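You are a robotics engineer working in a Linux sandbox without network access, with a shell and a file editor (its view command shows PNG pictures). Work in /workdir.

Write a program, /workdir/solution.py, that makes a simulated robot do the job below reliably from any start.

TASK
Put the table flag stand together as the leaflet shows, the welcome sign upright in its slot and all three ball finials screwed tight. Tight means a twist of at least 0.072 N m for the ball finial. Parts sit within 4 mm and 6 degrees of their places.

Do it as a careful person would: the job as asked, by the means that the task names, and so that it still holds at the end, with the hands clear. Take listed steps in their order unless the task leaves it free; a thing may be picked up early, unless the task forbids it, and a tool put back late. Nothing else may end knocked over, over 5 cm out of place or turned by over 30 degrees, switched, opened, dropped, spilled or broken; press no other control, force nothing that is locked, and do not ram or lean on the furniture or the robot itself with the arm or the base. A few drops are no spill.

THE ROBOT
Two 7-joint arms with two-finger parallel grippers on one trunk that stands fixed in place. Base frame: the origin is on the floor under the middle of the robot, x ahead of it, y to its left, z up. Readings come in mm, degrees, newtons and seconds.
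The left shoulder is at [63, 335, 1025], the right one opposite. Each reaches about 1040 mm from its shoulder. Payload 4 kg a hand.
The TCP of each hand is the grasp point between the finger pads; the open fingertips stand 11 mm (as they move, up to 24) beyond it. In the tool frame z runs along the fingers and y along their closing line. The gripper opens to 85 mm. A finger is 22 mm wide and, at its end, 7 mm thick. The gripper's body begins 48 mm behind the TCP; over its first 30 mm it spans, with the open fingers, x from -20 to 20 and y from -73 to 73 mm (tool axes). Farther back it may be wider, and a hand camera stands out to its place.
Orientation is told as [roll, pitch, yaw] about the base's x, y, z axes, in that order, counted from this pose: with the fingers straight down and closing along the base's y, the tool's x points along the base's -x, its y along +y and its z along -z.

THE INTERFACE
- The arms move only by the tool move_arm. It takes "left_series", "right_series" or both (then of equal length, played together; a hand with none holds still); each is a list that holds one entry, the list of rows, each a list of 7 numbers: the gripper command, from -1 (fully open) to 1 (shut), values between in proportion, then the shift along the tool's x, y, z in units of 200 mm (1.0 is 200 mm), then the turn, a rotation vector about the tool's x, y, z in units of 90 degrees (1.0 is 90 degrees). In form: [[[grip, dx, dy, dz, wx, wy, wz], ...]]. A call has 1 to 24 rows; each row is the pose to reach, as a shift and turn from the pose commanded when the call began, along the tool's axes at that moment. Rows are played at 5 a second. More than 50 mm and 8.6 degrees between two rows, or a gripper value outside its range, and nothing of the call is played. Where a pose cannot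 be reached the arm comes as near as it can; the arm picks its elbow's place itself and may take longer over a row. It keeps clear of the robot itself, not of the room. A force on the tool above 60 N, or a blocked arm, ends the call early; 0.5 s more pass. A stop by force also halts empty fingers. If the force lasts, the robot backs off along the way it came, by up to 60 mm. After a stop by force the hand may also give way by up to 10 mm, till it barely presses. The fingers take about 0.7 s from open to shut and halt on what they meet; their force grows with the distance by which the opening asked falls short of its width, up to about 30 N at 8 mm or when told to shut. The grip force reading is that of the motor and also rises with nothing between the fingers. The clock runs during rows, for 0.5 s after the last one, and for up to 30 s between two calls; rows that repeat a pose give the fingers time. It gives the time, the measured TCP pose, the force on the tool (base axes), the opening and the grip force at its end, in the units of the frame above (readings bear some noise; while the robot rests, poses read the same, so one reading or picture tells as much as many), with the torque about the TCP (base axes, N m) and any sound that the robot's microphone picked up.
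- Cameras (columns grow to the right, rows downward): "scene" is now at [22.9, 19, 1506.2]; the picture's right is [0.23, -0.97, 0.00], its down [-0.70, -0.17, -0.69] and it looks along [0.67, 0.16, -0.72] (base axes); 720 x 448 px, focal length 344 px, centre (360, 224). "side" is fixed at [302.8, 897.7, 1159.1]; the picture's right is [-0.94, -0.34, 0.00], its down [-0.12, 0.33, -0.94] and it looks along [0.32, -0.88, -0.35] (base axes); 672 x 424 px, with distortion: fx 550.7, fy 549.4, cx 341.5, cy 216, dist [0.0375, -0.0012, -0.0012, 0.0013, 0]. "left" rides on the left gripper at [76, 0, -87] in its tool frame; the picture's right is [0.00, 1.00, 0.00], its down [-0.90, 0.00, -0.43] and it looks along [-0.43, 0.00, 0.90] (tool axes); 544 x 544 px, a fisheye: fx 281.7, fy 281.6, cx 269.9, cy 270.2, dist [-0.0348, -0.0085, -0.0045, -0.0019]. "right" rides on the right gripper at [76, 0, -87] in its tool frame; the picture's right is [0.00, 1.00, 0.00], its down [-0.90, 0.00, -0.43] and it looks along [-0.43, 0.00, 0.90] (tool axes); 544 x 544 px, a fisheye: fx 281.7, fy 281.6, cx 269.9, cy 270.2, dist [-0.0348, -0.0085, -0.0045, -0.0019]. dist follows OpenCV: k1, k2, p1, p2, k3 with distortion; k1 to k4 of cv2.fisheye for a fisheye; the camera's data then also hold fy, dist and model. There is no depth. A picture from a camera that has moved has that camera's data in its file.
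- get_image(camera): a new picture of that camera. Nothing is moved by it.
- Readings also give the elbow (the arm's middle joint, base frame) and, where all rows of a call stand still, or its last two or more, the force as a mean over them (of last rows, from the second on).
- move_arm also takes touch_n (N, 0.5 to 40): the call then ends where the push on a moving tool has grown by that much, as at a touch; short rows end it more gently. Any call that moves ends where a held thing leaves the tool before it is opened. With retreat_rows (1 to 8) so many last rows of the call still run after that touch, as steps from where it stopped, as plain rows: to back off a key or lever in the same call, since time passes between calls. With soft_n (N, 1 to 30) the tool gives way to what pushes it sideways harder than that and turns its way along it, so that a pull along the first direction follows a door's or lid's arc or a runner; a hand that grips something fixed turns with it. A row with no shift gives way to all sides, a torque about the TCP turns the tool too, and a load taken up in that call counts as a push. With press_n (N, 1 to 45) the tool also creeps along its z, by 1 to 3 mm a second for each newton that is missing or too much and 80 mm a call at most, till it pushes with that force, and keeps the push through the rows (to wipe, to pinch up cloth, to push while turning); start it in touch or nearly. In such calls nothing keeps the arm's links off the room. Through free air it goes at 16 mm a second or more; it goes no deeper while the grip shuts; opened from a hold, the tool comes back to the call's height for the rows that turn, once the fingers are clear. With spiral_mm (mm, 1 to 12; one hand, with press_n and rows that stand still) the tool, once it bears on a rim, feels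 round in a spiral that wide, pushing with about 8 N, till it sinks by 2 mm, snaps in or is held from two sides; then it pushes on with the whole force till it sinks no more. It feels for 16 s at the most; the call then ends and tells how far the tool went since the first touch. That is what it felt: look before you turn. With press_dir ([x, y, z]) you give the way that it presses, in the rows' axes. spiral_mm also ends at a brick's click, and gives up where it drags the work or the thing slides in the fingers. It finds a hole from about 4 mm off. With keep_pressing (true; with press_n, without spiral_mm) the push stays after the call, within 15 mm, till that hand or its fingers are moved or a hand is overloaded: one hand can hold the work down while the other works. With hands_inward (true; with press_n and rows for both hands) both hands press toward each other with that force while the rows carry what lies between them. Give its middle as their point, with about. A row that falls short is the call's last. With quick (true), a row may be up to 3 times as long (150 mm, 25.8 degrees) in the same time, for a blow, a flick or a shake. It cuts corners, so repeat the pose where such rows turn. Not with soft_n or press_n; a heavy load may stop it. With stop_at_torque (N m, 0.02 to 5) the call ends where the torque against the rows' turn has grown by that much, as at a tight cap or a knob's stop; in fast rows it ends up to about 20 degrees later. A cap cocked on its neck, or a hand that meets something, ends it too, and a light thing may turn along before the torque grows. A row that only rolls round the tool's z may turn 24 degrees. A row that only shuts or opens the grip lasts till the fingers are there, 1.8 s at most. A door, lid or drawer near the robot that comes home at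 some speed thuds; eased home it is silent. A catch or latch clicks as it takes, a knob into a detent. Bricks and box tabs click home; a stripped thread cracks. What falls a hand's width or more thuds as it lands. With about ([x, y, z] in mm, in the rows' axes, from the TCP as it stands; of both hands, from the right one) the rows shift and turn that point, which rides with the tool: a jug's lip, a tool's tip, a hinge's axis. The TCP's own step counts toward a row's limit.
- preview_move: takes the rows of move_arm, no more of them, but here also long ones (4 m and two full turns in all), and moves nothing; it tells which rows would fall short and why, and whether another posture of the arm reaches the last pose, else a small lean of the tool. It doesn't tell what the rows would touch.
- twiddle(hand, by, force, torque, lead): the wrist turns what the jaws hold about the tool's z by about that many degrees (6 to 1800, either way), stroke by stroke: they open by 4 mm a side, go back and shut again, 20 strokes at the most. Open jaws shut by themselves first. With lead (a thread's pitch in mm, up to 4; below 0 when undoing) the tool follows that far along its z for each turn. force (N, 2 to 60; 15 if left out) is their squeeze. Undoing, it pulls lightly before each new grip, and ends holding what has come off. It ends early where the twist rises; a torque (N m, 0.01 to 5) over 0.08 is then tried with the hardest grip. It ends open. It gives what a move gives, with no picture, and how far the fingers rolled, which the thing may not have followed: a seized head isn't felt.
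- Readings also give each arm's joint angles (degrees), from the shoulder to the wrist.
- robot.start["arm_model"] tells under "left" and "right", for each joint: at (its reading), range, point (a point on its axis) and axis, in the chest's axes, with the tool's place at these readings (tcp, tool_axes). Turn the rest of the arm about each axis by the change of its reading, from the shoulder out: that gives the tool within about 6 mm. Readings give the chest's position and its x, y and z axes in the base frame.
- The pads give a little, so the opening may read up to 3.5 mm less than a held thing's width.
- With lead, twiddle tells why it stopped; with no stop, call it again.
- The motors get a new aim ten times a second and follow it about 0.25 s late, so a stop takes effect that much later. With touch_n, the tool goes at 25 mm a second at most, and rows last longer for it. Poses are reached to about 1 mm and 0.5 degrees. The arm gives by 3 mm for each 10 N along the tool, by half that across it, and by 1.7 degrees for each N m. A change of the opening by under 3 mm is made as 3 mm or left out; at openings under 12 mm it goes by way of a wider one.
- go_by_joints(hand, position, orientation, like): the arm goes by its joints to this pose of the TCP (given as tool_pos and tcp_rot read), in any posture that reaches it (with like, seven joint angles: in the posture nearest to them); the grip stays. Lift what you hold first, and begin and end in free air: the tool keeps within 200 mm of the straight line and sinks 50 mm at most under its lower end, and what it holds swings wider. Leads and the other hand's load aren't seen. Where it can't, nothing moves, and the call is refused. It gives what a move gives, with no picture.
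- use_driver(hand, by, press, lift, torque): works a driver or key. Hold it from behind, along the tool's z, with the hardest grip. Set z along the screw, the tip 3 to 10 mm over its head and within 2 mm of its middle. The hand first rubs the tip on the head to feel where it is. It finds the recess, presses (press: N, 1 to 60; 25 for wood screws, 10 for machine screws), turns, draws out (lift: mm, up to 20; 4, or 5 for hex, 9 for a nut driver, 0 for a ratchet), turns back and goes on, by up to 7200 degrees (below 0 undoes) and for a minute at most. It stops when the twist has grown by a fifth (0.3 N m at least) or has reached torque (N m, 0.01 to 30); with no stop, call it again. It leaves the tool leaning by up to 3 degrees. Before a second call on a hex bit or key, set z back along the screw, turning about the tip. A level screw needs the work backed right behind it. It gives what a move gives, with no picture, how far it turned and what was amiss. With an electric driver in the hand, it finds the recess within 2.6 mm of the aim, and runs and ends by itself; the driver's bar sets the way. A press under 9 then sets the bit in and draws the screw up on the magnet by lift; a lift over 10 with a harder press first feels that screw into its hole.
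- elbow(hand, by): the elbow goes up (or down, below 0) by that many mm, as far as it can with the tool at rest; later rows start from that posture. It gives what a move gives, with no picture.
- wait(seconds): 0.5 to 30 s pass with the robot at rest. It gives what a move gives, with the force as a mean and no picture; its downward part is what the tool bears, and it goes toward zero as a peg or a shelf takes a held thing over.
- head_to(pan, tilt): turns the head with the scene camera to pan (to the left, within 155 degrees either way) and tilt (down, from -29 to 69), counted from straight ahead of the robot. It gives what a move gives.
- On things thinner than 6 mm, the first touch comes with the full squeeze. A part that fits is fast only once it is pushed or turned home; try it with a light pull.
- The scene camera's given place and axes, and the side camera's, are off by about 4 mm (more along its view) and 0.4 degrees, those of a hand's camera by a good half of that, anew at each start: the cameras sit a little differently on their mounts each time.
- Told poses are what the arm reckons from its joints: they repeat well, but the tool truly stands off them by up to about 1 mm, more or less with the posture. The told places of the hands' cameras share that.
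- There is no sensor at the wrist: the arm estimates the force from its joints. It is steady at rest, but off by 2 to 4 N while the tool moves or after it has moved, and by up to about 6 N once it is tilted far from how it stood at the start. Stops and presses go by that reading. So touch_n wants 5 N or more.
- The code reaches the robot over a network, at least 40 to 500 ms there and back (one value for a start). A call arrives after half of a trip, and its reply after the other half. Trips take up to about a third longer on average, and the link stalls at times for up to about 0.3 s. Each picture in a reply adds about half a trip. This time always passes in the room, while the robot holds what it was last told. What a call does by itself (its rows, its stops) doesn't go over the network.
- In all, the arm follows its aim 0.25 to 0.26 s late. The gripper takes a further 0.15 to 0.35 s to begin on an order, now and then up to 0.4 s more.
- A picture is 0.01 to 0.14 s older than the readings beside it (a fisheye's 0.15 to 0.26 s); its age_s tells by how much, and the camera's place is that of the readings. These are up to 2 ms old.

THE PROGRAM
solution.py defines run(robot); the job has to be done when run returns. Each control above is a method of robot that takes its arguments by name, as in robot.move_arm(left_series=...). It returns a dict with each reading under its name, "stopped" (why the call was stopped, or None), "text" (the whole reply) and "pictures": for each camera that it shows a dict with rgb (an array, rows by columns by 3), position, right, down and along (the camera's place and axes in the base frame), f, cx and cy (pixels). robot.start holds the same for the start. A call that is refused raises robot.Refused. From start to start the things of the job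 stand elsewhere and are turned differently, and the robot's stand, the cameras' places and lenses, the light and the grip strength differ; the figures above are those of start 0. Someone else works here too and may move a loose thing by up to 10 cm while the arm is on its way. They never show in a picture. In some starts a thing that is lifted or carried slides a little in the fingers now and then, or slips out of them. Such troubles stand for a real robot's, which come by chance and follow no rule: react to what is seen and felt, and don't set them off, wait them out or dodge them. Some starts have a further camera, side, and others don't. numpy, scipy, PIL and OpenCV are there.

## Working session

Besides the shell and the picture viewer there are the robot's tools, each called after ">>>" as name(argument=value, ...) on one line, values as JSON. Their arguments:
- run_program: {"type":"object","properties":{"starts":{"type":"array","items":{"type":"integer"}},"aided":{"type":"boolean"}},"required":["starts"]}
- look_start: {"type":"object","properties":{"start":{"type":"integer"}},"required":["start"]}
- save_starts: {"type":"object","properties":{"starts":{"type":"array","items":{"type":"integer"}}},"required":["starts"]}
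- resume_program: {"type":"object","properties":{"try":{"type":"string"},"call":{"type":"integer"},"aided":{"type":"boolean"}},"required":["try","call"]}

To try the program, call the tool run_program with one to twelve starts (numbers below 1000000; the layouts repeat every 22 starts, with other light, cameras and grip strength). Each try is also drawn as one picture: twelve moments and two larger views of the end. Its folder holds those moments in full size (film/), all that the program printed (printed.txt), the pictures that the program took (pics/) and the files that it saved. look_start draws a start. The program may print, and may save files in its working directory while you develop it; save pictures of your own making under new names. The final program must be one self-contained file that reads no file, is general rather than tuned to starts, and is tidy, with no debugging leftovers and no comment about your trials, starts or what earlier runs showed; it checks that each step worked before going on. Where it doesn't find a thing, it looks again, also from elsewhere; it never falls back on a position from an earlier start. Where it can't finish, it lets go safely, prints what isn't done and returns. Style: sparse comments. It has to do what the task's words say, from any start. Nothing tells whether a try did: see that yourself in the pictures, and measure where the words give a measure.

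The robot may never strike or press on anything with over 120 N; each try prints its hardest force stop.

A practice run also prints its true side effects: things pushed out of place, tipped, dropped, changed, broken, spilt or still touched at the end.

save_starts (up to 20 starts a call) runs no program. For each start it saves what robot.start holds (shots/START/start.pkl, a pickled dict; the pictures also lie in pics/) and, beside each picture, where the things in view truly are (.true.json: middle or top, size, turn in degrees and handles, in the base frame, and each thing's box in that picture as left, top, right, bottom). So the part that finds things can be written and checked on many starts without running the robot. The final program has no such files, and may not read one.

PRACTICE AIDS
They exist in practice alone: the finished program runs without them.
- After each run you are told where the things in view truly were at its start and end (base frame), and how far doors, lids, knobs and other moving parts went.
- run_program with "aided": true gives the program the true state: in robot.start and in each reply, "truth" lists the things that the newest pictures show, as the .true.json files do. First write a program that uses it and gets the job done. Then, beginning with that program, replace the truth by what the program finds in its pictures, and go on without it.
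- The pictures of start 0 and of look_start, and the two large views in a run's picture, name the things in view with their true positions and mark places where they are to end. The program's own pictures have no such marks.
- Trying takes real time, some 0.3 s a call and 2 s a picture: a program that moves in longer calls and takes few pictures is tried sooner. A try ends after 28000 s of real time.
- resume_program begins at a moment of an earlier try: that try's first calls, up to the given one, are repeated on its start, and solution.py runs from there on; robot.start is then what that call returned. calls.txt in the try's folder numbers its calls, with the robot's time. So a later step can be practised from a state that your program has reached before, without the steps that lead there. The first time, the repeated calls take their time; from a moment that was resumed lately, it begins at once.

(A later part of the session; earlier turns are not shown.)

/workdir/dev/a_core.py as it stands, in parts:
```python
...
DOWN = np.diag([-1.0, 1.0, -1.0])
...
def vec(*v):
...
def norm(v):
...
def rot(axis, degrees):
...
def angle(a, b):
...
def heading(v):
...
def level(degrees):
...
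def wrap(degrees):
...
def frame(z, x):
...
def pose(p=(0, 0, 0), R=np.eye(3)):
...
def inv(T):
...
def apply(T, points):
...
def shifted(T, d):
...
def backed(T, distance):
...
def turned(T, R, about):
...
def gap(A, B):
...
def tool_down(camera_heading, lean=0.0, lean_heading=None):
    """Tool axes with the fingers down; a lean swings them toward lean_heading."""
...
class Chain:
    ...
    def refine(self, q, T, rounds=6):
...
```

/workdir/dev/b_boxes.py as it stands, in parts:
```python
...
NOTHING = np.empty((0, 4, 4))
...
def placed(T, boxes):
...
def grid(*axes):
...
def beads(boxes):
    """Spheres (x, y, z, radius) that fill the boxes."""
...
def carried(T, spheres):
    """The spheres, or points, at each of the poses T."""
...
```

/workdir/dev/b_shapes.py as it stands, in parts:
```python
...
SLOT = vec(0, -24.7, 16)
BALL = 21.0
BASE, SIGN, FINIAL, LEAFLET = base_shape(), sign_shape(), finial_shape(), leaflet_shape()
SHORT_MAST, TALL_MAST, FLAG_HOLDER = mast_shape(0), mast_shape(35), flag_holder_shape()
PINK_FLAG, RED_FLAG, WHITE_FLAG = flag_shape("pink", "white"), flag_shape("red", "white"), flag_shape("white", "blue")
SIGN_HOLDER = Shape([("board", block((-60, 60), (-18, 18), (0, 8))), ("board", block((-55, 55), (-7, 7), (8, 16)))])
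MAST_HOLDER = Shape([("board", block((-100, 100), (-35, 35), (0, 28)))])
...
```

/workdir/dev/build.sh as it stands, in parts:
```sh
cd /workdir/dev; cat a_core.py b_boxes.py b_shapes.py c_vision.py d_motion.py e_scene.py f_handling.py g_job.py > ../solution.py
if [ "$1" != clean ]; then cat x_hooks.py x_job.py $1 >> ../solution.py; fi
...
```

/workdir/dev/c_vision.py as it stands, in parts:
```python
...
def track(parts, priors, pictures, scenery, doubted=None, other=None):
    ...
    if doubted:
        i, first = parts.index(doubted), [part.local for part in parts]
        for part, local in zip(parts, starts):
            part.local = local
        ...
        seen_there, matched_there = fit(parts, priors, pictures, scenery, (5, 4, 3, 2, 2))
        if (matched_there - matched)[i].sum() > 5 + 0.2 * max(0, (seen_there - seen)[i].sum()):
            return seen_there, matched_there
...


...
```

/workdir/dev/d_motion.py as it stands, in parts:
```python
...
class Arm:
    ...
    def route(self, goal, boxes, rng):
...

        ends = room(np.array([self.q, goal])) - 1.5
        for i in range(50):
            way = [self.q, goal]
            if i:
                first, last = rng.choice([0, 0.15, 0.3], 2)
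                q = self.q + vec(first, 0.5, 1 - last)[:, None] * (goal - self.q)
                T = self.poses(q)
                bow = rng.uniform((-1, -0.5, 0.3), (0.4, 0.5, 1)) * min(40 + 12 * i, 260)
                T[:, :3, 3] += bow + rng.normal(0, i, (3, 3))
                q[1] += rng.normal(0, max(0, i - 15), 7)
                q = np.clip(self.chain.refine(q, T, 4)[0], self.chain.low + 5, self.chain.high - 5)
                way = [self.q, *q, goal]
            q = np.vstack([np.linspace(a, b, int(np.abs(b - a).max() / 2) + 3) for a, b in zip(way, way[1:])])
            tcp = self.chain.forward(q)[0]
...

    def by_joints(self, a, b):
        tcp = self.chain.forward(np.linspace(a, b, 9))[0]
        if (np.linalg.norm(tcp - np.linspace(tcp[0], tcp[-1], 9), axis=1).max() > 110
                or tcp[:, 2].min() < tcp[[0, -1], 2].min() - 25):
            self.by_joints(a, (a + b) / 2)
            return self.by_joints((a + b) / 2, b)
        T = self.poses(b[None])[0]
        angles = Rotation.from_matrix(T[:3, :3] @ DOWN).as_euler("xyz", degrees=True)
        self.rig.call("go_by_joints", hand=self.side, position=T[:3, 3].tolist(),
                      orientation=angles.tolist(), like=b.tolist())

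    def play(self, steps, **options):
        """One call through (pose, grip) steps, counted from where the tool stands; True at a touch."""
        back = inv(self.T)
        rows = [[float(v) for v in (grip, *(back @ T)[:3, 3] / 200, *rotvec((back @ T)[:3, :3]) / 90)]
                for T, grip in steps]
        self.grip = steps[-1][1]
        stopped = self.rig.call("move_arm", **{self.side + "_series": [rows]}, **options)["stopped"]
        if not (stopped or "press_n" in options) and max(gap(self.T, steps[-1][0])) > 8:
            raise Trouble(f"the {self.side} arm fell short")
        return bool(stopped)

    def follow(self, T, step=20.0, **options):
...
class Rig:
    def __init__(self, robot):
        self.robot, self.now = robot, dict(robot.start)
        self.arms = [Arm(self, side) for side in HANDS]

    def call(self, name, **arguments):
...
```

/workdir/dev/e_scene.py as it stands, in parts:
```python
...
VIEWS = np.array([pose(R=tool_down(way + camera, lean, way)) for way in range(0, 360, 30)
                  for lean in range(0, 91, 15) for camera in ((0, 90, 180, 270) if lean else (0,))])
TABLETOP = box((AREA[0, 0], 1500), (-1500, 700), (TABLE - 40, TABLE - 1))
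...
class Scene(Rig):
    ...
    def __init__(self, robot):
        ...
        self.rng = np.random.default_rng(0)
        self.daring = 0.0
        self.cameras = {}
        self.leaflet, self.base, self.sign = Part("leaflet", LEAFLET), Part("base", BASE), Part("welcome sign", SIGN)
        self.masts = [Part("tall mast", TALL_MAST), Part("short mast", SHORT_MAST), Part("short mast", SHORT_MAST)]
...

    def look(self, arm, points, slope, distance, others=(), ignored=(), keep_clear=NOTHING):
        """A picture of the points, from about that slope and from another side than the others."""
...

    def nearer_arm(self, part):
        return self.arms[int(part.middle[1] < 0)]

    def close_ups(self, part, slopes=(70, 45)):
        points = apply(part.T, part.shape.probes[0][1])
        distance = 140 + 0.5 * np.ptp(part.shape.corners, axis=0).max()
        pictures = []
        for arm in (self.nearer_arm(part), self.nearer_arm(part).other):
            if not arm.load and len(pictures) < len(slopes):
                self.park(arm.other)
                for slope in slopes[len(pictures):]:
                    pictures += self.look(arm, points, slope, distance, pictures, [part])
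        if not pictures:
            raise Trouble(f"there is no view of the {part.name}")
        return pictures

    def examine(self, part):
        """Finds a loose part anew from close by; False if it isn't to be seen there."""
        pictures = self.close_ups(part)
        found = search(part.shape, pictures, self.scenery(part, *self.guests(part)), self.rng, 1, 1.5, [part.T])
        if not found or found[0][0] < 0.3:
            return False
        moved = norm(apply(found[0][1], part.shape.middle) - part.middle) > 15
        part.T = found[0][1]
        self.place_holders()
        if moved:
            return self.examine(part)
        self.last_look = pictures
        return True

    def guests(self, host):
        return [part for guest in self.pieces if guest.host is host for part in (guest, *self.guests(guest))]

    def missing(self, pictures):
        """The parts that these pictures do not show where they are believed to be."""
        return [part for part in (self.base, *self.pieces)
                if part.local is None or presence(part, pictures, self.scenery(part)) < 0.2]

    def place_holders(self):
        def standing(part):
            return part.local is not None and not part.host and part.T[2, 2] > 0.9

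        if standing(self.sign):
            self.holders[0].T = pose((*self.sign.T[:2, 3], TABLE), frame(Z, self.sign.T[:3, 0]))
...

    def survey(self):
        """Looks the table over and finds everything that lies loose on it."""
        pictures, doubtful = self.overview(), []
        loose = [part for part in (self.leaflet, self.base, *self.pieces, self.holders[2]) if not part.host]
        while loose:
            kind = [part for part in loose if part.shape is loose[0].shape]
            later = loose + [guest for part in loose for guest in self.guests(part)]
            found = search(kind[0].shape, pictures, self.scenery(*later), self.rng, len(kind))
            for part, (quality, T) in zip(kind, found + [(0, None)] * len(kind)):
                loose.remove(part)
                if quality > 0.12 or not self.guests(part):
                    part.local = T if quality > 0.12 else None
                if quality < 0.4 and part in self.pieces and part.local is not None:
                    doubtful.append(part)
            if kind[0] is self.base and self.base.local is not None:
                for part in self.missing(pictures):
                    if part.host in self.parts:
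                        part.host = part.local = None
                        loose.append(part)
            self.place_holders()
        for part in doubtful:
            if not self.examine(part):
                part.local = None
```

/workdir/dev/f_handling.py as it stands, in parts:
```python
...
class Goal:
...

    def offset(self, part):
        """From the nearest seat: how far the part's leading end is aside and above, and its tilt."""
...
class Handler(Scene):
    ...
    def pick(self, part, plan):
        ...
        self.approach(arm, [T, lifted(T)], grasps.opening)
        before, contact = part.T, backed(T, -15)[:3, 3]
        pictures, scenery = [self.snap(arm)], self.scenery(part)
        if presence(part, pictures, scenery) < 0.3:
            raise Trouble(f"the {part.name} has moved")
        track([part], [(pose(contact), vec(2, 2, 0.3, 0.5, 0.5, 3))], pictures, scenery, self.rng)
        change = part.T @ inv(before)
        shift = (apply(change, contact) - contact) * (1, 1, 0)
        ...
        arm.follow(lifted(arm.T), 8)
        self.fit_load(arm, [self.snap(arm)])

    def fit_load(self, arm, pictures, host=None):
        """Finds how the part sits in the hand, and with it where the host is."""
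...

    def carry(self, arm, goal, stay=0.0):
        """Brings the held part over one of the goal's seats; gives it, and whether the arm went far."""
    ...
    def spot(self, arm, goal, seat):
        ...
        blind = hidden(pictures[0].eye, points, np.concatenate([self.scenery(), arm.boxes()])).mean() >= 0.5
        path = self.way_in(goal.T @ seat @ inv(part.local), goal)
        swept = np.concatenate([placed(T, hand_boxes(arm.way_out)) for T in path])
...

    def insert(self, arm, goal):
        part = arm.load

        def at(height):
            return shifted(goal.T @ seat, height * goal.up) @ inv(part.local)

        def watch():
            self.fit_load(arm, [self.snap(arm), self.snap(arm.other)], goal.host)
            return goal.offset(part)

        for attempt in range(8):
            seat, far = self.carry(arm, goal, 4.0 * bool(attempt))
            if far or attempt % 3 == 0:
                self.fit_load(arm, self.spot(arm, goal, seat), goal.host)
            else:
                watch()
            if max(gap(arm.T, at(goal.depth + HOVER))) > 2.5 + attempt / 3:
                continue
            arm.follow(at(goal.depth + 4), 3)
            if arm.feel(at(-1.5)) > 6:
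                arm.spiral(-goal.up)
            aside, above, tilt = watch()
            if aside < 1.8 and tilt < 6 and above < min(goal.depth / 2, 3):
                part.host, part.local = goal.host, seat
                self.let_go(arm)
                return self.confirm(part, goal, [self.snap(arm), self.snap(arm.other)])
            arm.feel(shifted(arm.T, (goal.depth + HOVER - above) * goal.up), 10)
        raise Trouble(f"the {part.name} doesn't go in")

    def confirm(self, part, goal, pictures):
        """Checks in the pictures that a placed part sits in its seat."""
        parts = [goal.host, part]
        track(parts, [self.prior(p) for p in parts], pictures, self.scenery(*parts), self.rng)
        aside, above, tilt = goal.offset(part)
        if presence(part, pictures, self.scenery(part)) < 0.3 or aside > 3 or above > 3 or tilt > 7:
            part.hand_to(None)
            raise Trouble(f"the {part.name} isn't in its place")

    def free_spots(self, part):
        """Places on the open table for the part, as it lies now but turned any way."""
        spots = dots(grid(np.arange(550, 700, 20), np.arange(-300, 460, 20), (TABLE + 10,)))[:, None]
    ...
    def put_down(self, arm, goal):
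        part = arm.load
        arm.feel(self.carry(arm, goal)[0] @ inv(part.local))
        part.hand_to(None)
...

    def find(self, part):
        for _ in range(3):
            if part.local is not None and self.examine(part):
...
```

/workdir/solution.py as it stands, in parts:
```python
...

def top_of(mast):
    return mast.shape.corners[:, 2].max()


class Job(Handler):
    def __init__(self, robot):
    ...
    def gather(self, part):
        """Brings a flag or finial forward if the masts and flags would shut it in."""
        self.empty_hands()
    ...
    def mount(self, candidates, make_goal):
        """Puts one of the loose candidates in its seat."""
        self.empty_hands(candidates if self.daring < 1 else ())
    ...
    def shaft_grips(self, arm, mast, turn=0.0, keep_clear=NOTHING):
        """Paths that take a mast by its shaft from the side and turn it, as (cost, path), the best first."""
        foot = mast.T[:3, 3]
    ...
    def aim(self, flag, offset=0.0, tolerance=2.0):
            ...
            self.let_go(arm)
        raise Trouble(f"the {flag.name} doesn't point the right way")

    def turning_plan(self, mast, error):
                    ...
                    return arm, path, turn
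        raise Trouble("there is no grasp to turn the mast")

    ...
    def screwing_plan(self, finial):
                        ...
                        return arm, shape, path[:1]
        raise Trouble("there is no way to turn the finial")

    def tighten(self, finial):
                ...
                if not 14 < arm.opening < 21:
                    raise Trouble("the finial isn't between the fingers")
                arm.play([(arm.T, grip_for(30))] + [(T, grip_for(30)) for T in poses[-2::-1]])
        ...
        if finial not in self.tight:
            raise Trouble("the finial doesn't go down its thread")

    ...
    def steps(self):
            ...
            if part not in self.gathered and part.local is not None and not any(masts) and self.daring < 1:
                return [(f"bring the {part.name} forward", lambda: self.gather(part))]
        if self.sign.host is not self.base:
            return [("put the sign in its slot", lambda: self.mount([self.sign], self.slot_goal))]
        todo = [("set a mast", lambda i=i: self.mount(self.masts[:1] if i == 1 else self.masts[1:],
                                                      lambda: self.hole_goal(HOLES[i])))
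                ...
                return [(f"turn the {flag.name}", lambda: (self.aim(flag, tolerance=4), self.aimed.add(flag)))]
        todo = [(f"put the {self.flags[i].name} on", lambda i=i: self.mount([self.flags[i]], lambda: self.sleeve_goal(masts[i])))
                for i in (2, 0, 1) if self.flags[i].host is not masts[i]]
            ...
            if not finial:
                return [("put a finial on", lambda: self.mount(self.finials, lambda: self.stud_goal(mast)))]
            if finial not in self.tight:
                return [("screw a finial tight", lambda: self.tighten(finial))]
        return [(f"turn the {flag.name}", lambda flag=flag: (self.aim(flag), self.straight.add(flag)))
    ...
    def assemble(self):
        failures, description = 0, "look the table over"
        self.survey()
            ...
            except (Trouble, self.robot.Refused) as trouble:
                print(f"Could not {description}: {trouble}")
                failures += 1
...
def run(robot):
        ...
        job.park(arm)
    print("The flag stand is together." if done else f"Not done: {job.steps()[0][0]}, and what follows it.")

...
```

```bash
cd /workdir/dev; python - <<'E'
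def sub(f,a,b):
    s=open(f).read(); assert s.count(a)==1,(f,a,s.count(a)); open(f,'w').write(s.replace(a,b))
def cut(f,a,b,new):
    s=open(f).read(); i=s.index(a); j=s.index(b,i) if b else len(s); open(f,'w').write(s[:i]+new+s[j:])
f='c_vision.py'
sub(f,'''        i, first = parts.index(doubted), [part.local for part in parts]
''','''        first, moved = [part.local for part in parts], [part.rides_on(doubted) for part in parts]
''')
sub(f,"(matched_there - matched)[i].sum() > 5 + 0.2 * max(0, (seen_there - seen)[i].sum())","(matched_there - matched)[moved].sum() > 5 + 0.2 * max(0, (seen_there - seen)[moved].sum())")
f='d_motion.py'
cut(f,'        ends = room(np.array([self.q, goal])) - 1.5','            q = np.vstack([np.linspace','''        ends = room(np.array([self.q, goal])) - 1.5
        for i in range(70):
            way = [self.q, goal]
            if i:
                first, last = rng.choice([0, 0, 0.15, 0.3], 2)
                q = self.q + vec(first, 0.5, 1 - last)[:, None] * (goal - self.q)
                bow = rng.uniform((-1, -0.5, 0.3), (0.4, 0.5, 1)) * min(40 + 12 * i, 260) + rng.normal(0, i, (3, 3))
                back = rng.uniform(40, 130, (3, 1)) * (rng.random((3, 1)) < vec(0.4, 0, 0.4)[:, None])
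                T = shifted(backed(self.poses(q), back), np.where(back, 0.2, 1) * bow)
                q[1] += rng.normal(0, np.clip(i - 15, 0, 30), 7)
                q = np.clip(self.chain.refine(q, T, 4)[0], self.chain.low + 5, self.chain.high - 5)
                way = [self.q, *q, goal]
''')
cut(f,'    def by_joints(self, a, b):','    def play(','''    def by_joints(self, a, b):
        """Goes from posture a to b, in halves where the way is curved or is refused."""
        poses, span = self.poses(np.linspace(a, b, 9)), np.abs(b - a).max()
        tcp, T = poses[:, :3, 3], poses[-1]
        if (np.linalg.norm(tcp - np.linspace(tcp[0], tcp[-1], 9), axis=1).max() < 110
                and tcp[:, 2].min() > tcp[[0, -1], 2].min() - 25):
            angles = Rotation.from_matrix(T[:3, :3] @ DOWN).as_euler("xyz", degrees=True)
            try:
                self.rig.call("go_by_joints", hand=self.side, position=T[:3, 3].tolist(),
                              orientation=angles.tolist(), like=b.tolist())
                return
            except self.rig.robot.Refused:
                if span < 20 and not self.rig.daring:
                    raise
                if span < 20:
                    if self.feel(T, 12) > 3:
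                        raise Trouble(f"something is in the {self.side} arm's way")
                    return
        self.by_joints(a, (a + b) / 2)
        self.by_joints((a + b) / 2, b)

''')
sub(f,'''        self.robot, self.now = robot, dict(robot.start)
''','''        self.robot, self.now = robot, dict(robot.start)
        self.daring = 0.0
''')
f='e_scene.py'
sub(f,"        self.daring = 0.0\n","")
sub(f,"for lean in range(0, 91, 15) for camera in ((0, 90, 180, 270) if lean else (0,))])","for lean in (0, 15, 30, 45, 60, 74, 87) for camera in range(0, 360 if lean else 1, 90)])")
sub(f,'''        self.cameras = {}
''','''        self.cameras, self.last_look = {}, []
''')
sub(f,'''    def look(self, arm,''','''    def snaps(self, arm):
        return [self.snap(arm), self.snap(arm.other)]

    def look(self, arm,''')
cut(f,'    def nearer_arm(self, part):','    def place_holders(self):','''    def close_ups(self, part, slopes=(70, 45)):
        riders = self.guests(part)
        points = np.vstack([apply(part.T, part.shape.probes[0][1])] + [rider.middle for rider in riders])
        distance = 140 + 0.5 * np.ptp(part.shape.corners, axis=0).max()
        pictures = []
        for arm in self.arms[::1 if part.middle[1] > 0 else -1]:
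            if not arm.load and len(pictures) < len(slopes):
                self.park(arm.other)
                for slope in slopes[len(pictures):]:
                    pictures += self.look(arm, points, slope, distance, pictures, [part, *riders])
        if not pictures:
            raise Trouble(f"there is no view of the {part.name}")
        return pictures

    def guests(self, host):
        return [part for guest in self.pieces if guest.host is host for part in (guest, *self.guests(guest))]

    def absent(self, part, pictures):
        return presence(part, pictures, self.scenery(part)) < 0.25

    def expect(self, parts, pictures):
        for part in parts:
            if self.absent(part, pictures):
                raise Trouble(f"the {part.name} isn't where it was")

    def lose(self, part):
        for lost in [part, *self.guests(part)]:
            lost.host = lost.local = None

    def locate(self, kind, pictures, ignored=(), slack=1.0):
        """Candidate places for loose parts of one kind, as (quality, pose), the best first."""
        shape = kind[0].shape
        ignored = [part for other in (*kind, *ignored) for part in (other, *self.guests(other))]
        colours = {shape.probes[0][0], shape.solids[0][0]}
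        decoys = [B for part in self.parts if part not in ignored
                  for B, (colour, _) in zip(part.boxes, part.shape.solids) if colour in colours or part is self.leaflet]
        return search(shape, pictures, self.scenery(*ignored), np.reshape(decoys, (-1, 4, 4)), self.rng, len(kind),
                      slack, [part.T for part in kind if part.local is not None])

    def examine(self, part):
        """Finds a loose part anew from close by; False if it isn't to be seen there."""
        for _ in range(3):
            self.last_look, before = self.close_ups(part), part.middle
            found = [(quality - norm(apply(T, part.shape.middle) - before) / 1000, T)
                     for quality, T in self.locate([part], self.last_look, slack=1.5) if quality > 0.3]
            if not found:
                return False
            part.T = max(found, key=lambda f: f[0])[1]
            self.place_holders()
            if norm(part.middle - before) < 15:
                return True
        return False

''')
cut(f,'    def survey(self):',None,'''    def survey(self):
        """Looks the table over and finds everything that lies loose on it."""
        pictures, doubtful = self.overview(), []
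        loose = [part for part in (self.leaflet, self.base, *self.pieces, self.holders[2]) if not part.host]
        while loose:
            kind = [part for part in loose if part.shape is loose[0].shape]
            found = self.locate(kind, pictures, loose)
            spare = [T for _, T in found[len(kind):]][:2]
            for part, (quality, T) in zip(kind, found + [(0, None)] * len(kind)):
                loose.remove(part)
                if quality < 0.4 and part in self.pieces:
                    doubtful.append((part, [lead for lead in (T, *spare) if lead is not None]))
                if T is not None or part in self.pieces:
                    part.local = T
            self.place_holders()
        for part, leads in doubtful:
            for part.local in leads:
                if self.examine(part):
                    break
            else:
                part.local = None

    def find(self, part):
        """Looks closely at a loose part, and after anything near it that seems to have moved."""
        for attempt in range(3):
            if part.local is not None and self.examine(part):
                pictures = self.last_look
                moved = [other for other in (self.base, *self.pieces) if other is not part and not other.host
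                         and other.local is not None and self.absent(other, pictures)]
                if attempt or all(map(self.examine, moved)):
                    return pictures
            self.survey()
        raise Trouble(f"the {part.name} isn't to be found")

    def chain(self, part):
        """The base, and all that stands on it at the part's place."""
        if part is self.base:
            return [part]
        return [self.base, part, *self.guests(part)] if part.host is self.base else self.chain(part.host)

    def prior(self, part):
        """Sets a part of the stand back in its seat, but for its play there, and gives that play."""
        R, p = part.local[:3, :3], part.local[:3, 3]
        if part is self.base:
            part.local, sigma = pose((*p[:2], TABLE), frame(Z, R[:, 0])), vec(2.5, 2.5, 1.2, 0.25, 0.25, 1.2)
        elif part is self.sign:
            part.local, sigma = pose(SLOT - 8 * Z, frame(Z, X * R[0, 0])), vec(1.5, 0.3, 0.3, 2, 0.3, 0.3)
        elif part in self.masts:
            hole = min(HOLES, key=lambda hole: norm(hole - p))
            R = frame(R[:, 2] * (1, 1, max(1, angle(R[:, 2], Z) / 3)), R[:, 0])
            part.local, sigma = pose(hole - 21 * R[:, 2], R), vec(0.5, 0.5, 0.5, 1.2, 1.2, 0)
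        elif part in self.flags:
            part.local = pose((top_of(part.host) - SLEEVE) * Z, frame(Z * R[2, 2], R[:, 0]))
            sigma = vec(0.4, 0.4, 0.3, 0.7, 0.7, 8)
        else:
            top = top_of(part.host) - ENGAGED
            part.local, sigma = pose(np.clip(p[2], top - THREAD, top) * Z), vec(0.2, 0.2, 1.5, 0.5, 0.5, 0)
        return part.T, sigma

    def inspect(self, part, pictures):
        """Fits the stand at the part's place to the pictures."""
        parts = self.chain(part)
        priors, doubts = [self.prior(part) for part in parts], ()
        for flag in set(parts) & set(self.flags):
            other = swivelled(flag, pictures)
            if gap(other, flag.T)[1] > 6:
                doubts = flag, other
        track(parts, priors, pictures, self.scenery(*parts), *doubts)

    def review(self):
        """Looks the stand over; what no longer sits on it counts as lost."""
        pictures = self.find(self.base)
        for part in self.guests(self.base):
            if part.host is self.base:
                self.inspect(part, pictures)
            if part.host and self.absent(part, pictures):
                nearer = self.close_ups(part, (45, 25))
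                self.inspect(part, nearer)
                if self.absent(part, nearer):
                    self.lose(part)
''')
f='b_shapes.py'
sub(f,'''BALL = 21.0
''','''BALL = 21.0
# Under the mast's top: the middle of the flag's sleeve, and the foot of a finial that is set on
SLEEVE, ENGAGED = 34.5, 2.0
THREAD, PITCH = 5.0, 0.8
''')
open(f,'a').write('''

def top_of(mast):
    return mast.shape.corners[:, 2].max()
''')
f='f_handling.py'
sub(f,'''        before, contact = part.T, backed(T, -15)[:3, 3]
        pictures, scenery = [self.snap(arm)], self.scenery(part)
        if presence(part, pictures, scenery) < 0.3:
            raise Trouble(f"the {part.name} has moved")
        track([part], [(pose(contact), vec(2, 2, 0.3, 0.5, 0.5, 3))], pictures, scenery, self.rng)
''','''        before, contact = part.T, backed(T, -15)[:3, 3]
        pictures, scenery, prior = [self.snap(arm)], self.scenery(part), (pose(contact), vec(2, 2, 0.3, 0.5, 0.5, 3))
        self.expect([part], pictures)
        track([part], [prior], pictures, scenery, part, realigned(part, prior, pictures, scenery, self.rng))
''')
sub(f,'''        self.fit_load(arm, [self.snap(arm)])

''','''        pictures = [self.snap(arm)]
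        self.fit_load(arm, pictures)
        if self.absent(part, pictures):
            raise Trouble(f"the {part.name} isn't seen in the hand")

''')
cut(f,'    def fit_load(','    def carry(','''    def fit_load(self, arm, pictures, host=None, raised=0.0):
        """Finds how the part sits in the hand, and with it where its host is, which may have been raised."""
        part, parts = arm.load, self.chain(host) if host else []
        if not pinched(arm.opening, arm.grasps.width):
            raise Trouble(f"the {part.name} has left the tool")
        rolls = 8 if part in self.finials else 3
        priors = [*map(self.prior, parts), (backed(arm.T, -15), vec(2, 0.6, 2, rolls, 8, rolls))]
        doubts = (host, shifted(host.T, raised * Z)) if raised else (
            part, realigned(part, priors[-1], pictures, self.scenery(part), self.rng))
        return track([*parts, part], priors, pictures, self.scenery(*parts, part), *doubts)

''')
cut(f,'    def insert(','    def free_spots(','''    def insert(self, arm, goal):
        part = arm.load
        for attempt in range(8):
            seat, far = self.carry(arm, goal, 4.0 * bool(attempt))
            pictures = self.spot(arm, goal, seat) if far or attempt % 3 == 0 else self.snaps(arm)
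            seen, matched = self.fit_load(arm, pictures, goal.host)
            self.expect([part, goal.host], pictures)
            if goal.host is self.base and matched[0].sum() < 0.3 * seen[0].sum():
                raise Trouble("the base isn't where it was")
            if max(gap(arm.T, goal.tool(part, seat, goal.depth + HOVER))) > 2.5 + attempt / 3:
                continue
            hover, home = arm.T, False
            try:
                home = self.press_home(arm, goal, seat)
            finally:
                if not home:
                    arm.feel(shifted(arm.T, (hover - arm.T)[2, 3] * goal.up), 10)
            if home:
                part.host, part.local = goal.host, seat
                self.let_go(arm)
                return self.confirm(part, goal, self.snaps(arm))
        raise Trouble(f"the {part.name} doesn't go in")

    def press_home(self, arm, goal, seat):
        """Lowers the held part into its seat; True if it is seen to be in."""
        part = arm.load

        def height(raised=0.0):
            self.fit_load(arm, self.snaps(arm), goal.host, raised)
            aside, above, tilt = goal.offset(part)
            return above if aside < 5 and tilt < 15 else np.inf

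        arm.follow(goal.tool(part, seat, goal.depth + 4), 3)
        if arm.feel(goal.tool(part, seat, -2)) > 6.5:
            arm.spiral(-goal.up)
        above, pressed = height(), arm.T
        if part in self.finials and above > 0.8:
            # A finial that has caught the stud takes the mast along in a light pull.
            arm.follow(shifted(pressed, 3.5 * goal.up), 2)
            caught = height(3) < 2.6
            if caught:
                arm.feel(pressed)
            return caught
        if 2 < above < goal.depth / 2:
            arm.feel(goal.tool(part, seat, -2), 8)
        return above < goal.depth / 2

    def confirm(self, part, goal, pictures):
        """Checks in the pictures that a placed part sits in its seat."""
        parts = self.chain(part)
        priors = [self.prior(other) for other in parts]
        priors[-1] = part.T, np.maximum(priors[-1][1], (1.5, 1.5, 2, 2, 2, 0))
        track(parts, priors, pictures, self.scenery(*parts))
        aside, above, tilt = goal.offset(part)
        if self.absent(part, pictures) or aside > 4 or above > 4 or tilt > 8:
            raise Trouble(f"the {part.name} isn't seen in its place")

''')
sub(f,'''    def offset(self, part):''','''    def tool(self, part, seat, height=0.0):
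        """The tool's pose that holds the part this high over the seat."""
        return shifted(self.T @ seat, height * self.up) @ inv(part.local)

    def offset(self, part):''')
sub(f,"path = self.way_in(goal.T @ seat @ inv(part.local), goal)","path = self.way_in(goal.tool(part, seat), goal)")
sub(f,'''        arm.feel(self.carry(arm, goal)[0] @ inv(part.local))''','''        arm.feel(goal.tool(part, self.carry(arm, goal)[0]))''')
cut(f,'''
    def find(self, part):''',None,'')
E
cat > g_job.py <<'E'


# ----------------------------------------------------------------- the job

FLIP = rot(X, 180)
FARTHEST = 762.0
ASIDE = 45.0
# What the masts and flags will take up, counted from under the middle hole with y away from the robot
FLAG_ROOM = Shape([("brass", block((-110, 110), (-20, 20), (30, 205))), ("white", block((-170, 170), (-20, 65), (75, 175)))])


class Job(Handler):
    def __init__(self, robot):
        super().__init__(robot)
        self.gathered, self.tight = set(), set()
        self.pulls, self.reviewed = 0, False

    @property
    def facing(self):
        """1 if the sign's side of the base faces the robot, else -1."""
        return np.sign(self.base.T[0, 1])

    def aside(self, flag):
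        """By how many degrees a flag points behind the line of the masts."""
        return self.facing * wrap(heading(flag.T[:3, 0]) - heading(self.base.T[:3, 0]))

    def slot_goal(self):
        return Goal(self.base, [pose(SLOT - 8 * Z, rot(Z, turn)) for turn in (0, 180)], 0, 8,
                    SLOT + grid((-48, 48), (0,), (0,)))

    def hole_goal(self, hole):
        return Goal(self.base, [pose(hole - 21 * Z, rot(Z, roll)) for roll in ROLLS], 0, 21, [hole])

    def sleeve_goal(self, mast):
        """Flags go on turned aside, where they leave room for the work on the finials."""
        along = heading(mast.T[:3, :3].T @ self.base.T[:3, 0])
        asides = np.repeat(np.arange(-75, 76, 15), 2)
        seats = [pose((top_of(mast) - SLEEVE) * Z, rot(Z, along + self.facing * aside) @ (FLIP if i % 2 else UPRIGHT))
                 for i, aside in enumerate(asides)]
        return Goal(mast, seats, 2 * (asides < 30) + np.abs(asides - ASIDE) / 30, 62, [top_of(mast) * Z])

    def stud_goal(self, mast):
        seats = [pose((top_of(mast) - ENGAGED) * Z, rot(Z, roll)) for roll in ROLLS]
        return Goal(mast, seats, 0, ENGAGED, [top_of(mast) * Z])

    def mast_in(self, hole):
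        spot = apply(self.base.T, hole - 21 * Z)
        return next((mast for mast in self.masts if mast.host is self.base and norm(mast.T[:3, 3] - spot) < 30), None)

    def empty_hands(self, keep=()):
        for arm in self.arms:
            if arm.load and arm.load not in keep:
                self.put_down(arm, Goal(None, *self.free_spots(arm.load), 15))

    def draw_base(self):
        """Hooks the open fingers behind the base and draws it back within reach."""
        self.pulls += 1
        back, middle = self.facing * self.base.T[:3, 1], self.base.T[:3, 3]
        edge = middle + (37.5 if self.facing > 0 else 9.5) * back + 30 * Z
        boxes, body = self.scenery(self.base, *self.guests(self.base)), beads(self.base.boxes)
        options = []
        for lean, camera, slant in grid((24, 30, 36, 42), (0, 180), range(-24, 25, 8)):
            R = tool_down(heading(back) + camera, lean, heading(back))
            T = pose(edge - (fingertip(85) - 15) * R[:, 2] + 14 * rot(np.cross(back, Z), lean) @ back, R)
            way = -level(heading(back) + slant)
            pull = way * (4 + (middle[0] - FARTHEST + 12) / -way[0])
            slide = np.array([pose(k * pull) for k in np.linspace(0, 1, 5)])
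            room = clearance(carried(slide, body), boxes, 10)
            stations = np.concatenate([with_retreat(T), slide @ T, with_retreat(slide[-1] @ T)])
            cost = (lean / 10 + abs(slant) / 12 - room[1:].min() + crowding(stations[None], 85, boxes)[0]
                    + crowding(with_retreat(T)[None], 85, self.scenery())[0])
            options += [(cost + arm.strain(stations).max(), arm, T, pull) for arm in self.arms
                        if not arm.load and room[1:].min() > 1]
        for i in self.ranked(np.array([option[0] for option in options]), 20):
            _, arm, T, pull = options[i]
            if self.can_follow(arm, [backed(T, AWAY), T, shifted(T, pull)]):
                self.park(arm.other)
                self.approach(arm, [T, shifted(T, pull)], 85)
                arm.way_out = 85
                if arm.feel(T) < 3:
                    arm.feel(shifted(T, pull), 25)
                    self.base.T = shifted(self.base.T, (arm.T - T)[:3, 3] * (1, 1, 0) + 4 * back)
                    arm.follow(shifted(arm.T, 4 * back))
                return self.let_go(arm)

    def gather(self, part):
        """Brings a flag or finial forward if the masts and flags would shut it in."""
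        self.empty_hands()
        room = Part("", FLAG_ROOM, self.base.T @ pose(HOLES[1] - 30 * Z, rot(Z, 90 - 90 * self.facing)))
        self.parts.append(room)
        plan = self.plan(part, Goal(None, *self.free_spots(part), 15))
        self.parts.remove(room)
        if not plan:
            i = self.flags.index(part) if part in self.flags else 1
            mast = Part("", TALL_MAST if i == 1 else SHORT_MAST, self.base.T @ pose(HOLES[i] - 21 * Z))
            self.find(part)
            if not self.set_aside(part, self.sleeve_goal(mast) if part in self.flags else self.stud_goal(mast)):
                self.set_aside(part)
        self.gathered.add(part)

    def mount(self, candidates, make_goal, *where):
        """Puts one of the loose candidates in its seat."""
        self.empty_hands(candidates if self.daring < 0.8 else ())
        if not any(arm.load for arm in self.arms):
            loose = [part for part in candidates if not part.host]
            known = [part for part in loose if part.local is not None]
            direct = (part for part in known if len(known) > 1 and self.plan(part, make_goal(*where)))
            self.fetch(next(direct, (known or loose)[0]), make_goal(*where))
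        self.insert(next(arm for arm in self.arms if arm.load), make_goal(*where))

    def shaft_grips(self, arm, mast, turn=0.0, keep_clear=NOTHING):
        """Paths that take a mast by its shaft from the side and turn it, as (cost, path), the best first."""
        foot, best = mast.T[:3, 3], top_of(mast) - 81
        ways = grid(np.arange(-100, 101, 8.0), (70, 80, 87), np.arange(best + 3, 45, -6.0))
        T = np.array([backed(pose(apply(mast.T, height * Z), tool_down(way, lean)), 13) for way, lean, height in ways])
        arcs = np.stack([turned(np.eye(4), rot(Z, k * turn), foot) @ T for k in np.linspace(0, 1, 5)], 1)
        stations = np.concatenate([with_retreat(T), arcs[:, 1:-1], with_retreat(arcs[:, -1])], 1)
        cost = arm.strain(stations).max(1) + np.abs(ways[:, 1] - 80) / 15 + np.abs(ways[:, 2] - best) / 10
        near = self.ranked(cost, 500)
        riders = self.guests(mast)
        cost = (cost[near] + crowding(with_retreat(T[near]), 26, np.concatenate([NOTHING] + [p.boxes for p in riders]))
                + crowding(stations[near], 26, np.concatenate([SURROUNDS, self.scenery(mast, *riders), keep_clear])))
        return [(cost[i], arcs[near[i]]) for i in self.ranked(cost, 30)]

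    def hold(self, arm, mast, path):
        self.approach(arm, path, 26)
        spot, pictures = backed(path[0], -13)[:3, 3], [self.snap(arm)]
        on_shaft = apply(inv(mast.T), spot)
        self.inspect(mast, pictures)
        self.expect(self.chain(mast), pictures)
        self.close_in(arm, shifted(path[0], (apply(mast.T, on_shaft) - spot) * (1, 1, 0)), 12)

    def turning_plan(self, mast, error):
        for turn in (error, error / 2, error / 3, error / 5):
            options = [(cost, arm, path) for arm in self.arms for cost, path in self.shaft_grips(arm, mast, turn)]
            for i in self.ranked(np.array([option[0] for option in options]), 30):
                _, arm, path = options[i]
                if self.can_follow(arm, [backed(path[0], AWAY), *path, backed(path[-1], AWAY)]):
                    return arm, path, turn
        raise Trouble("there is no grasp to turn the mast")

    def aim(self, flag, aside, tolerance):
        """Turns the flag's mast by its shaft until the flag points that far aside."""
        self.empty_hands()
        mast = flag.host
        for _ in range(7):
            error = self.facing * (aside - self.aside(flag))
            if abs(error) < tolerance:
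                return
            arm, path, turn = self.turning_plan(mast, error)
            self.park(arm.other)
            self.hold(arm, mast, path)
            if abs(error) < 10:
                turn = np.clip(self.facing * (aside - self.aside(flag)), turn - 3, turn + 3)
            start, turns = arm.T, np.linspace(0, turn, min(int(abs(turn) / 4) + 2, 24))
            arm.play([(turned(start, rot(Z, t), backed(start, -13)[:3, 3]), 1.0) for t in turns])
            flag.T = turned(flag.T, rot(Z, turn), flag.T[:3, 3])
            self.let_go(arm)
            self.inspect(mast, [self.snap(arm)])
        raise Trouble(f"the {flag.name} doesn't point the right way")

    @staticmethod
    def arc(centre, lean, start, end):
        """Tool poses that hold a ball at a lean and swing round the upright through it."""
        ways = np.linspace(start, end, int(np.ceil(abs(end - start) / 7.5)) + 1)
        return np.array([backed(pose(centre, tool_down(way, lean)), 16) for way in ways])

    def screwing_plan(self, finial):
        """The hand that turns the finial, its stroke as (lean, start, end), and the other's path to the shaft."""
        mast, centre = finial.host, apply(finial.T, BALL * Z)
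        boxes = np.concatenate([SURROUNDS, self.scenery(finial, mast)])
        options = []
        for arm in self.arms:
            for side, lean, sweep in grid((-30, -15, 0, 15, 30), (18, 25, 32, 40), (60, 90, 120, 150)):
                way = heading(centre - arm.chain.shoulder) + side
                stroke = lean, way + sweep / 2, way - sweep / 2
                arc = self.arc(centre - THREAD / 2 * Z, *stroke)[::2]
                stations = np.concatenate([arc, with_retreat(arc[0]), with_retreat(arc[-1])])
                cost = arm.strain(stations).max() / 2 + lean / 20 + 400 / sweep + abs(side) / 40
                if np.isfinite(cost):
                    options.append((cost + crowding(stations[None], 30, boxes)[0], arm, stroke, stations))
        for i in self.ranked(np.array([option[0] for option in options]), 25):
            _, arm, stroke, stations = options[i]
            if self.can_follow(arm, [backed(stations[0], AWAY), *stations[:-8]]):
                swept = np.concatenate([placed(T, hand_boxes(30)) for T in stations[::2]])
                swept[:, 3, :3] += 8
                for _, path in self.shaft_grips(arm.other, mast, 0, swept)[:10]:
                    if self.can_follow(arm.other, [backed(path[0], AWAY), path[0]]):
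                        return arm, stroke, path[:1]
        raise Trouble("there is no way to turn the finial")

    def twist(self, arm, centre, lean, start, end):
        """Swings the open hand to start, takes the ball and turns it to end."""
        now = start + wrap(heading(arm.T[:3, 0]) - start)
        arm.play([(T, grip_for(30)) for T in (arm.T, *self.arc(centre, lean, now, start))])
        poses = self.arc(centre, lean, start, end)
        arm.play([(poses[0], grip_for(30))] + [(T, 1.0) for T in poses])
        if not pinched(arm.opening, 18):
            raise Trouble("the finial isn't between the fingers")

    def tighten(self, finial, flag):
        """Screws the finial down while the other hand holds the mast, then turns the flag straight by it."""
        self.empty_hands()
        arm, stroke, path = self.screwing_plan(finial)
        mast, (lean, start, end) = finial.host, stroke
        self.park(arm)
        self.hold(arm.other, mast, path)
        self.approach(arm, self.arc(apply(finial.T, BALL * Z), *stroke)[::2], 30)
        pictures = self.snaps(arm)
        self.inspect(mast, pictures)
        self.expect([finial], pictures)
        centre = apply(finial.T, BALL * Z)
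        self.close_in(arm, self.arc(centre, *stroke)[0], 18)
        centre -= self.thread_left(finial) * Z
        self.screw_down(arm, finial, flag, centre, stroke)
        self.tight.add(finial)
        arm.open_to(30)
        self.let_go(arm.other)
        for _ in range(5):
            self.inspect(mast, self.snaps(arm))
            turn = np.clip(-self.facing * self.aside(flag), end - start, start - end)
            if abs(turn) < 1.5:
                break
            self.twist(arm, centre, lean, (start + end - turn) / 2, (start + end + turn) / 2)
            arm.open_to(30)
            flag.T = turned(flag.T, rot(Z, turn), flag.T[:3, 3])
        self.let_go(arm)

    @staticmethod
    def thread_left(finial):
        return max(0.0, finial.local[2, 3] - (top_of(finial.host) - ENGAGED - THREAD))

    def screw_down(self, arm, finial, flag, centre, stroke):
        """Turns the finial until it sits on the flag and the mast, or the ball, slips in the full grip."""
        lean, start, end = stroke
        left = lowest = self.thread_left(finial)
        idle = swung = 0.0
        while idle < 720:
            sweep = np.clip(360 * left / PITCH - 200, 50, start - end)
            before = heading(flag.T[:3, 0])
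            self.twist(arm, centre + left * Z, lean, start, start - sweep)
            self.inspect(finial, [self.snap(arm.other)])
            left, turn = self.thread_left(finial), wrap(before - heading(flag.T[:3, 0]))
            swung = swung + turn if turn > 0.1 * sweep else 0
            idle += sweep
            if left < lowest - 0.3:
                lowest, idle = left, 0
            if left < 1 and (swung > 22 or idle > 500):
                return
            if swung > 40:
                break
        raise Trouble("the finial doesn't go down its thread")

    def steps(self):
        """The next steps in the leaflet's order, as (description, action, arguments); any one may go first."""
        masts = [self.mast_in(hole) for hole in HOLES]
        if self.base.T[0, 3] > FARTHEST and self.pulls < 3:
            return [("draw the base nearer", self.draw_base)]
        for part in self.flags + self.finials:
            if part not in self.gathered and part.local is not None and not any(masts) and self.daring < 0.8:
                return [(f"bring the {part.name} forward", self.gather, part)]
        if self.sign.host is not self.base:
            return [("put the sign in its slot", self.mount, [self.sign], self.slot_goal)]
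        todo = [("set a mast", self.mount, self.masts[:1] if i == 1 else self.masts[1:], self.hole_goal, HOLES[i])
                for i in (0, 2, 1) if not masts[i]]
        if todo:
            return todo
        for flag in self.flags:
            if flag.host in masts and not -25 < self.aside(flag) < 110:
                return [(f"turn the {flag.name} aside", self.aim, flag, ASIDE, 15)]
        todo = [(f"put the {self.flags[i].name} on", self.mount, [self.flags[i]], self.sleeve_goal, masts[i])
                for i in (2, 0, 1) if self.flags[i].host is not masts[i]]
        if todo:
            return todo
        self.tight = {finial for finial in self.tight if finial.host in masts}
        for i in (2, 1, 0):
            finial = next((finial for finial in self.finials if finial.host is masts[i]), None)
            if finial in self.tight:
                continue
            if i and self.aside(self.flags[i - 1]) < 22:
                return [(f"turn the {self.flags[i - 1].name} aside", self.aim, self.flags[i - 1], ASIDE, 15)]
            if finial:
                return [("screw a finial tight", self.tighten, finial, self.flags[i])]
            return [("put a finial on", self.mount, self.finials, self.stud_goal, masts[i])]
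        if not self.reviewed:
            return [("check the stand", self.review)]
        return [(f"turn the {flag.name} straight", self.aim, flag, 0, 2)
                for flag in self.flags if abs(self.aside(flag)) > 3.5]

    def free_hands(self):
        """Draws the hands out of the work, but for one that still holds its load."""
        for arm in sorted(self.arms, key=lambda arm: -arm.T[2, 3]):
            if arm.load and not pinched(arm.opening, arm.grasps.width):
                self.lose(arm.load)
                arm.load = None
            if not arm.load:
                self.let_go(arm)

    def assemble(self):
        """Works through the steps and looks again after each that fails; True once none is left."""
        failures, description = 0, "look the table over"
        for _ in range(80):
            try:
                self.daring = 0.3 * failures
                self.free_hands()
                if self.base.local is None or failures == 3:
                    self.survey()
                if failures or description in ("look the table over", "draw the base nearer"):
                    self.review()
                todo = self.steps()
                if not todo:
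                    return True
                description, action, *arguments = todo[failures // 2 % len(todo)]
                self.reviewed = False
                action(*arguments)
                failures, self.reviewed = 0, action == self.review
            except (Trouble, self.robot.Refused) as trouble:
                print(f"Could not {description}: {trouble}")
                failures += 1
                if failures == 7:
                    break
        return False

    def withdraw(self):
        for action, *arguments in [(self.free_hands,), (self.empty_hands,), *((self.park, arm) for arm in self.arms)]:
            try:
                action(*arguments)
            except (Trouble, self.robot.Refused) as trouble:
                print(f"Could not draw the hands back: {trouble}")


def run(robot):
    job = Job(robot)
    done = job.assemble()
    job.withdraw()
    if done:
        print("The flag stand is together.")
    else:
        undone = [f"the {part.name} isn't mounted" for part in job.pieces if not part.rides_on(job.base)]
        undone += ["a finial isn't tight" for finial in job.finials if finial not in job.tight]
        print("Not done:", "; ".join(undone or ["the flags' direction isn't confirmed"]))
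E
sh build.sh clean && echo ok
```

```text
ok
```

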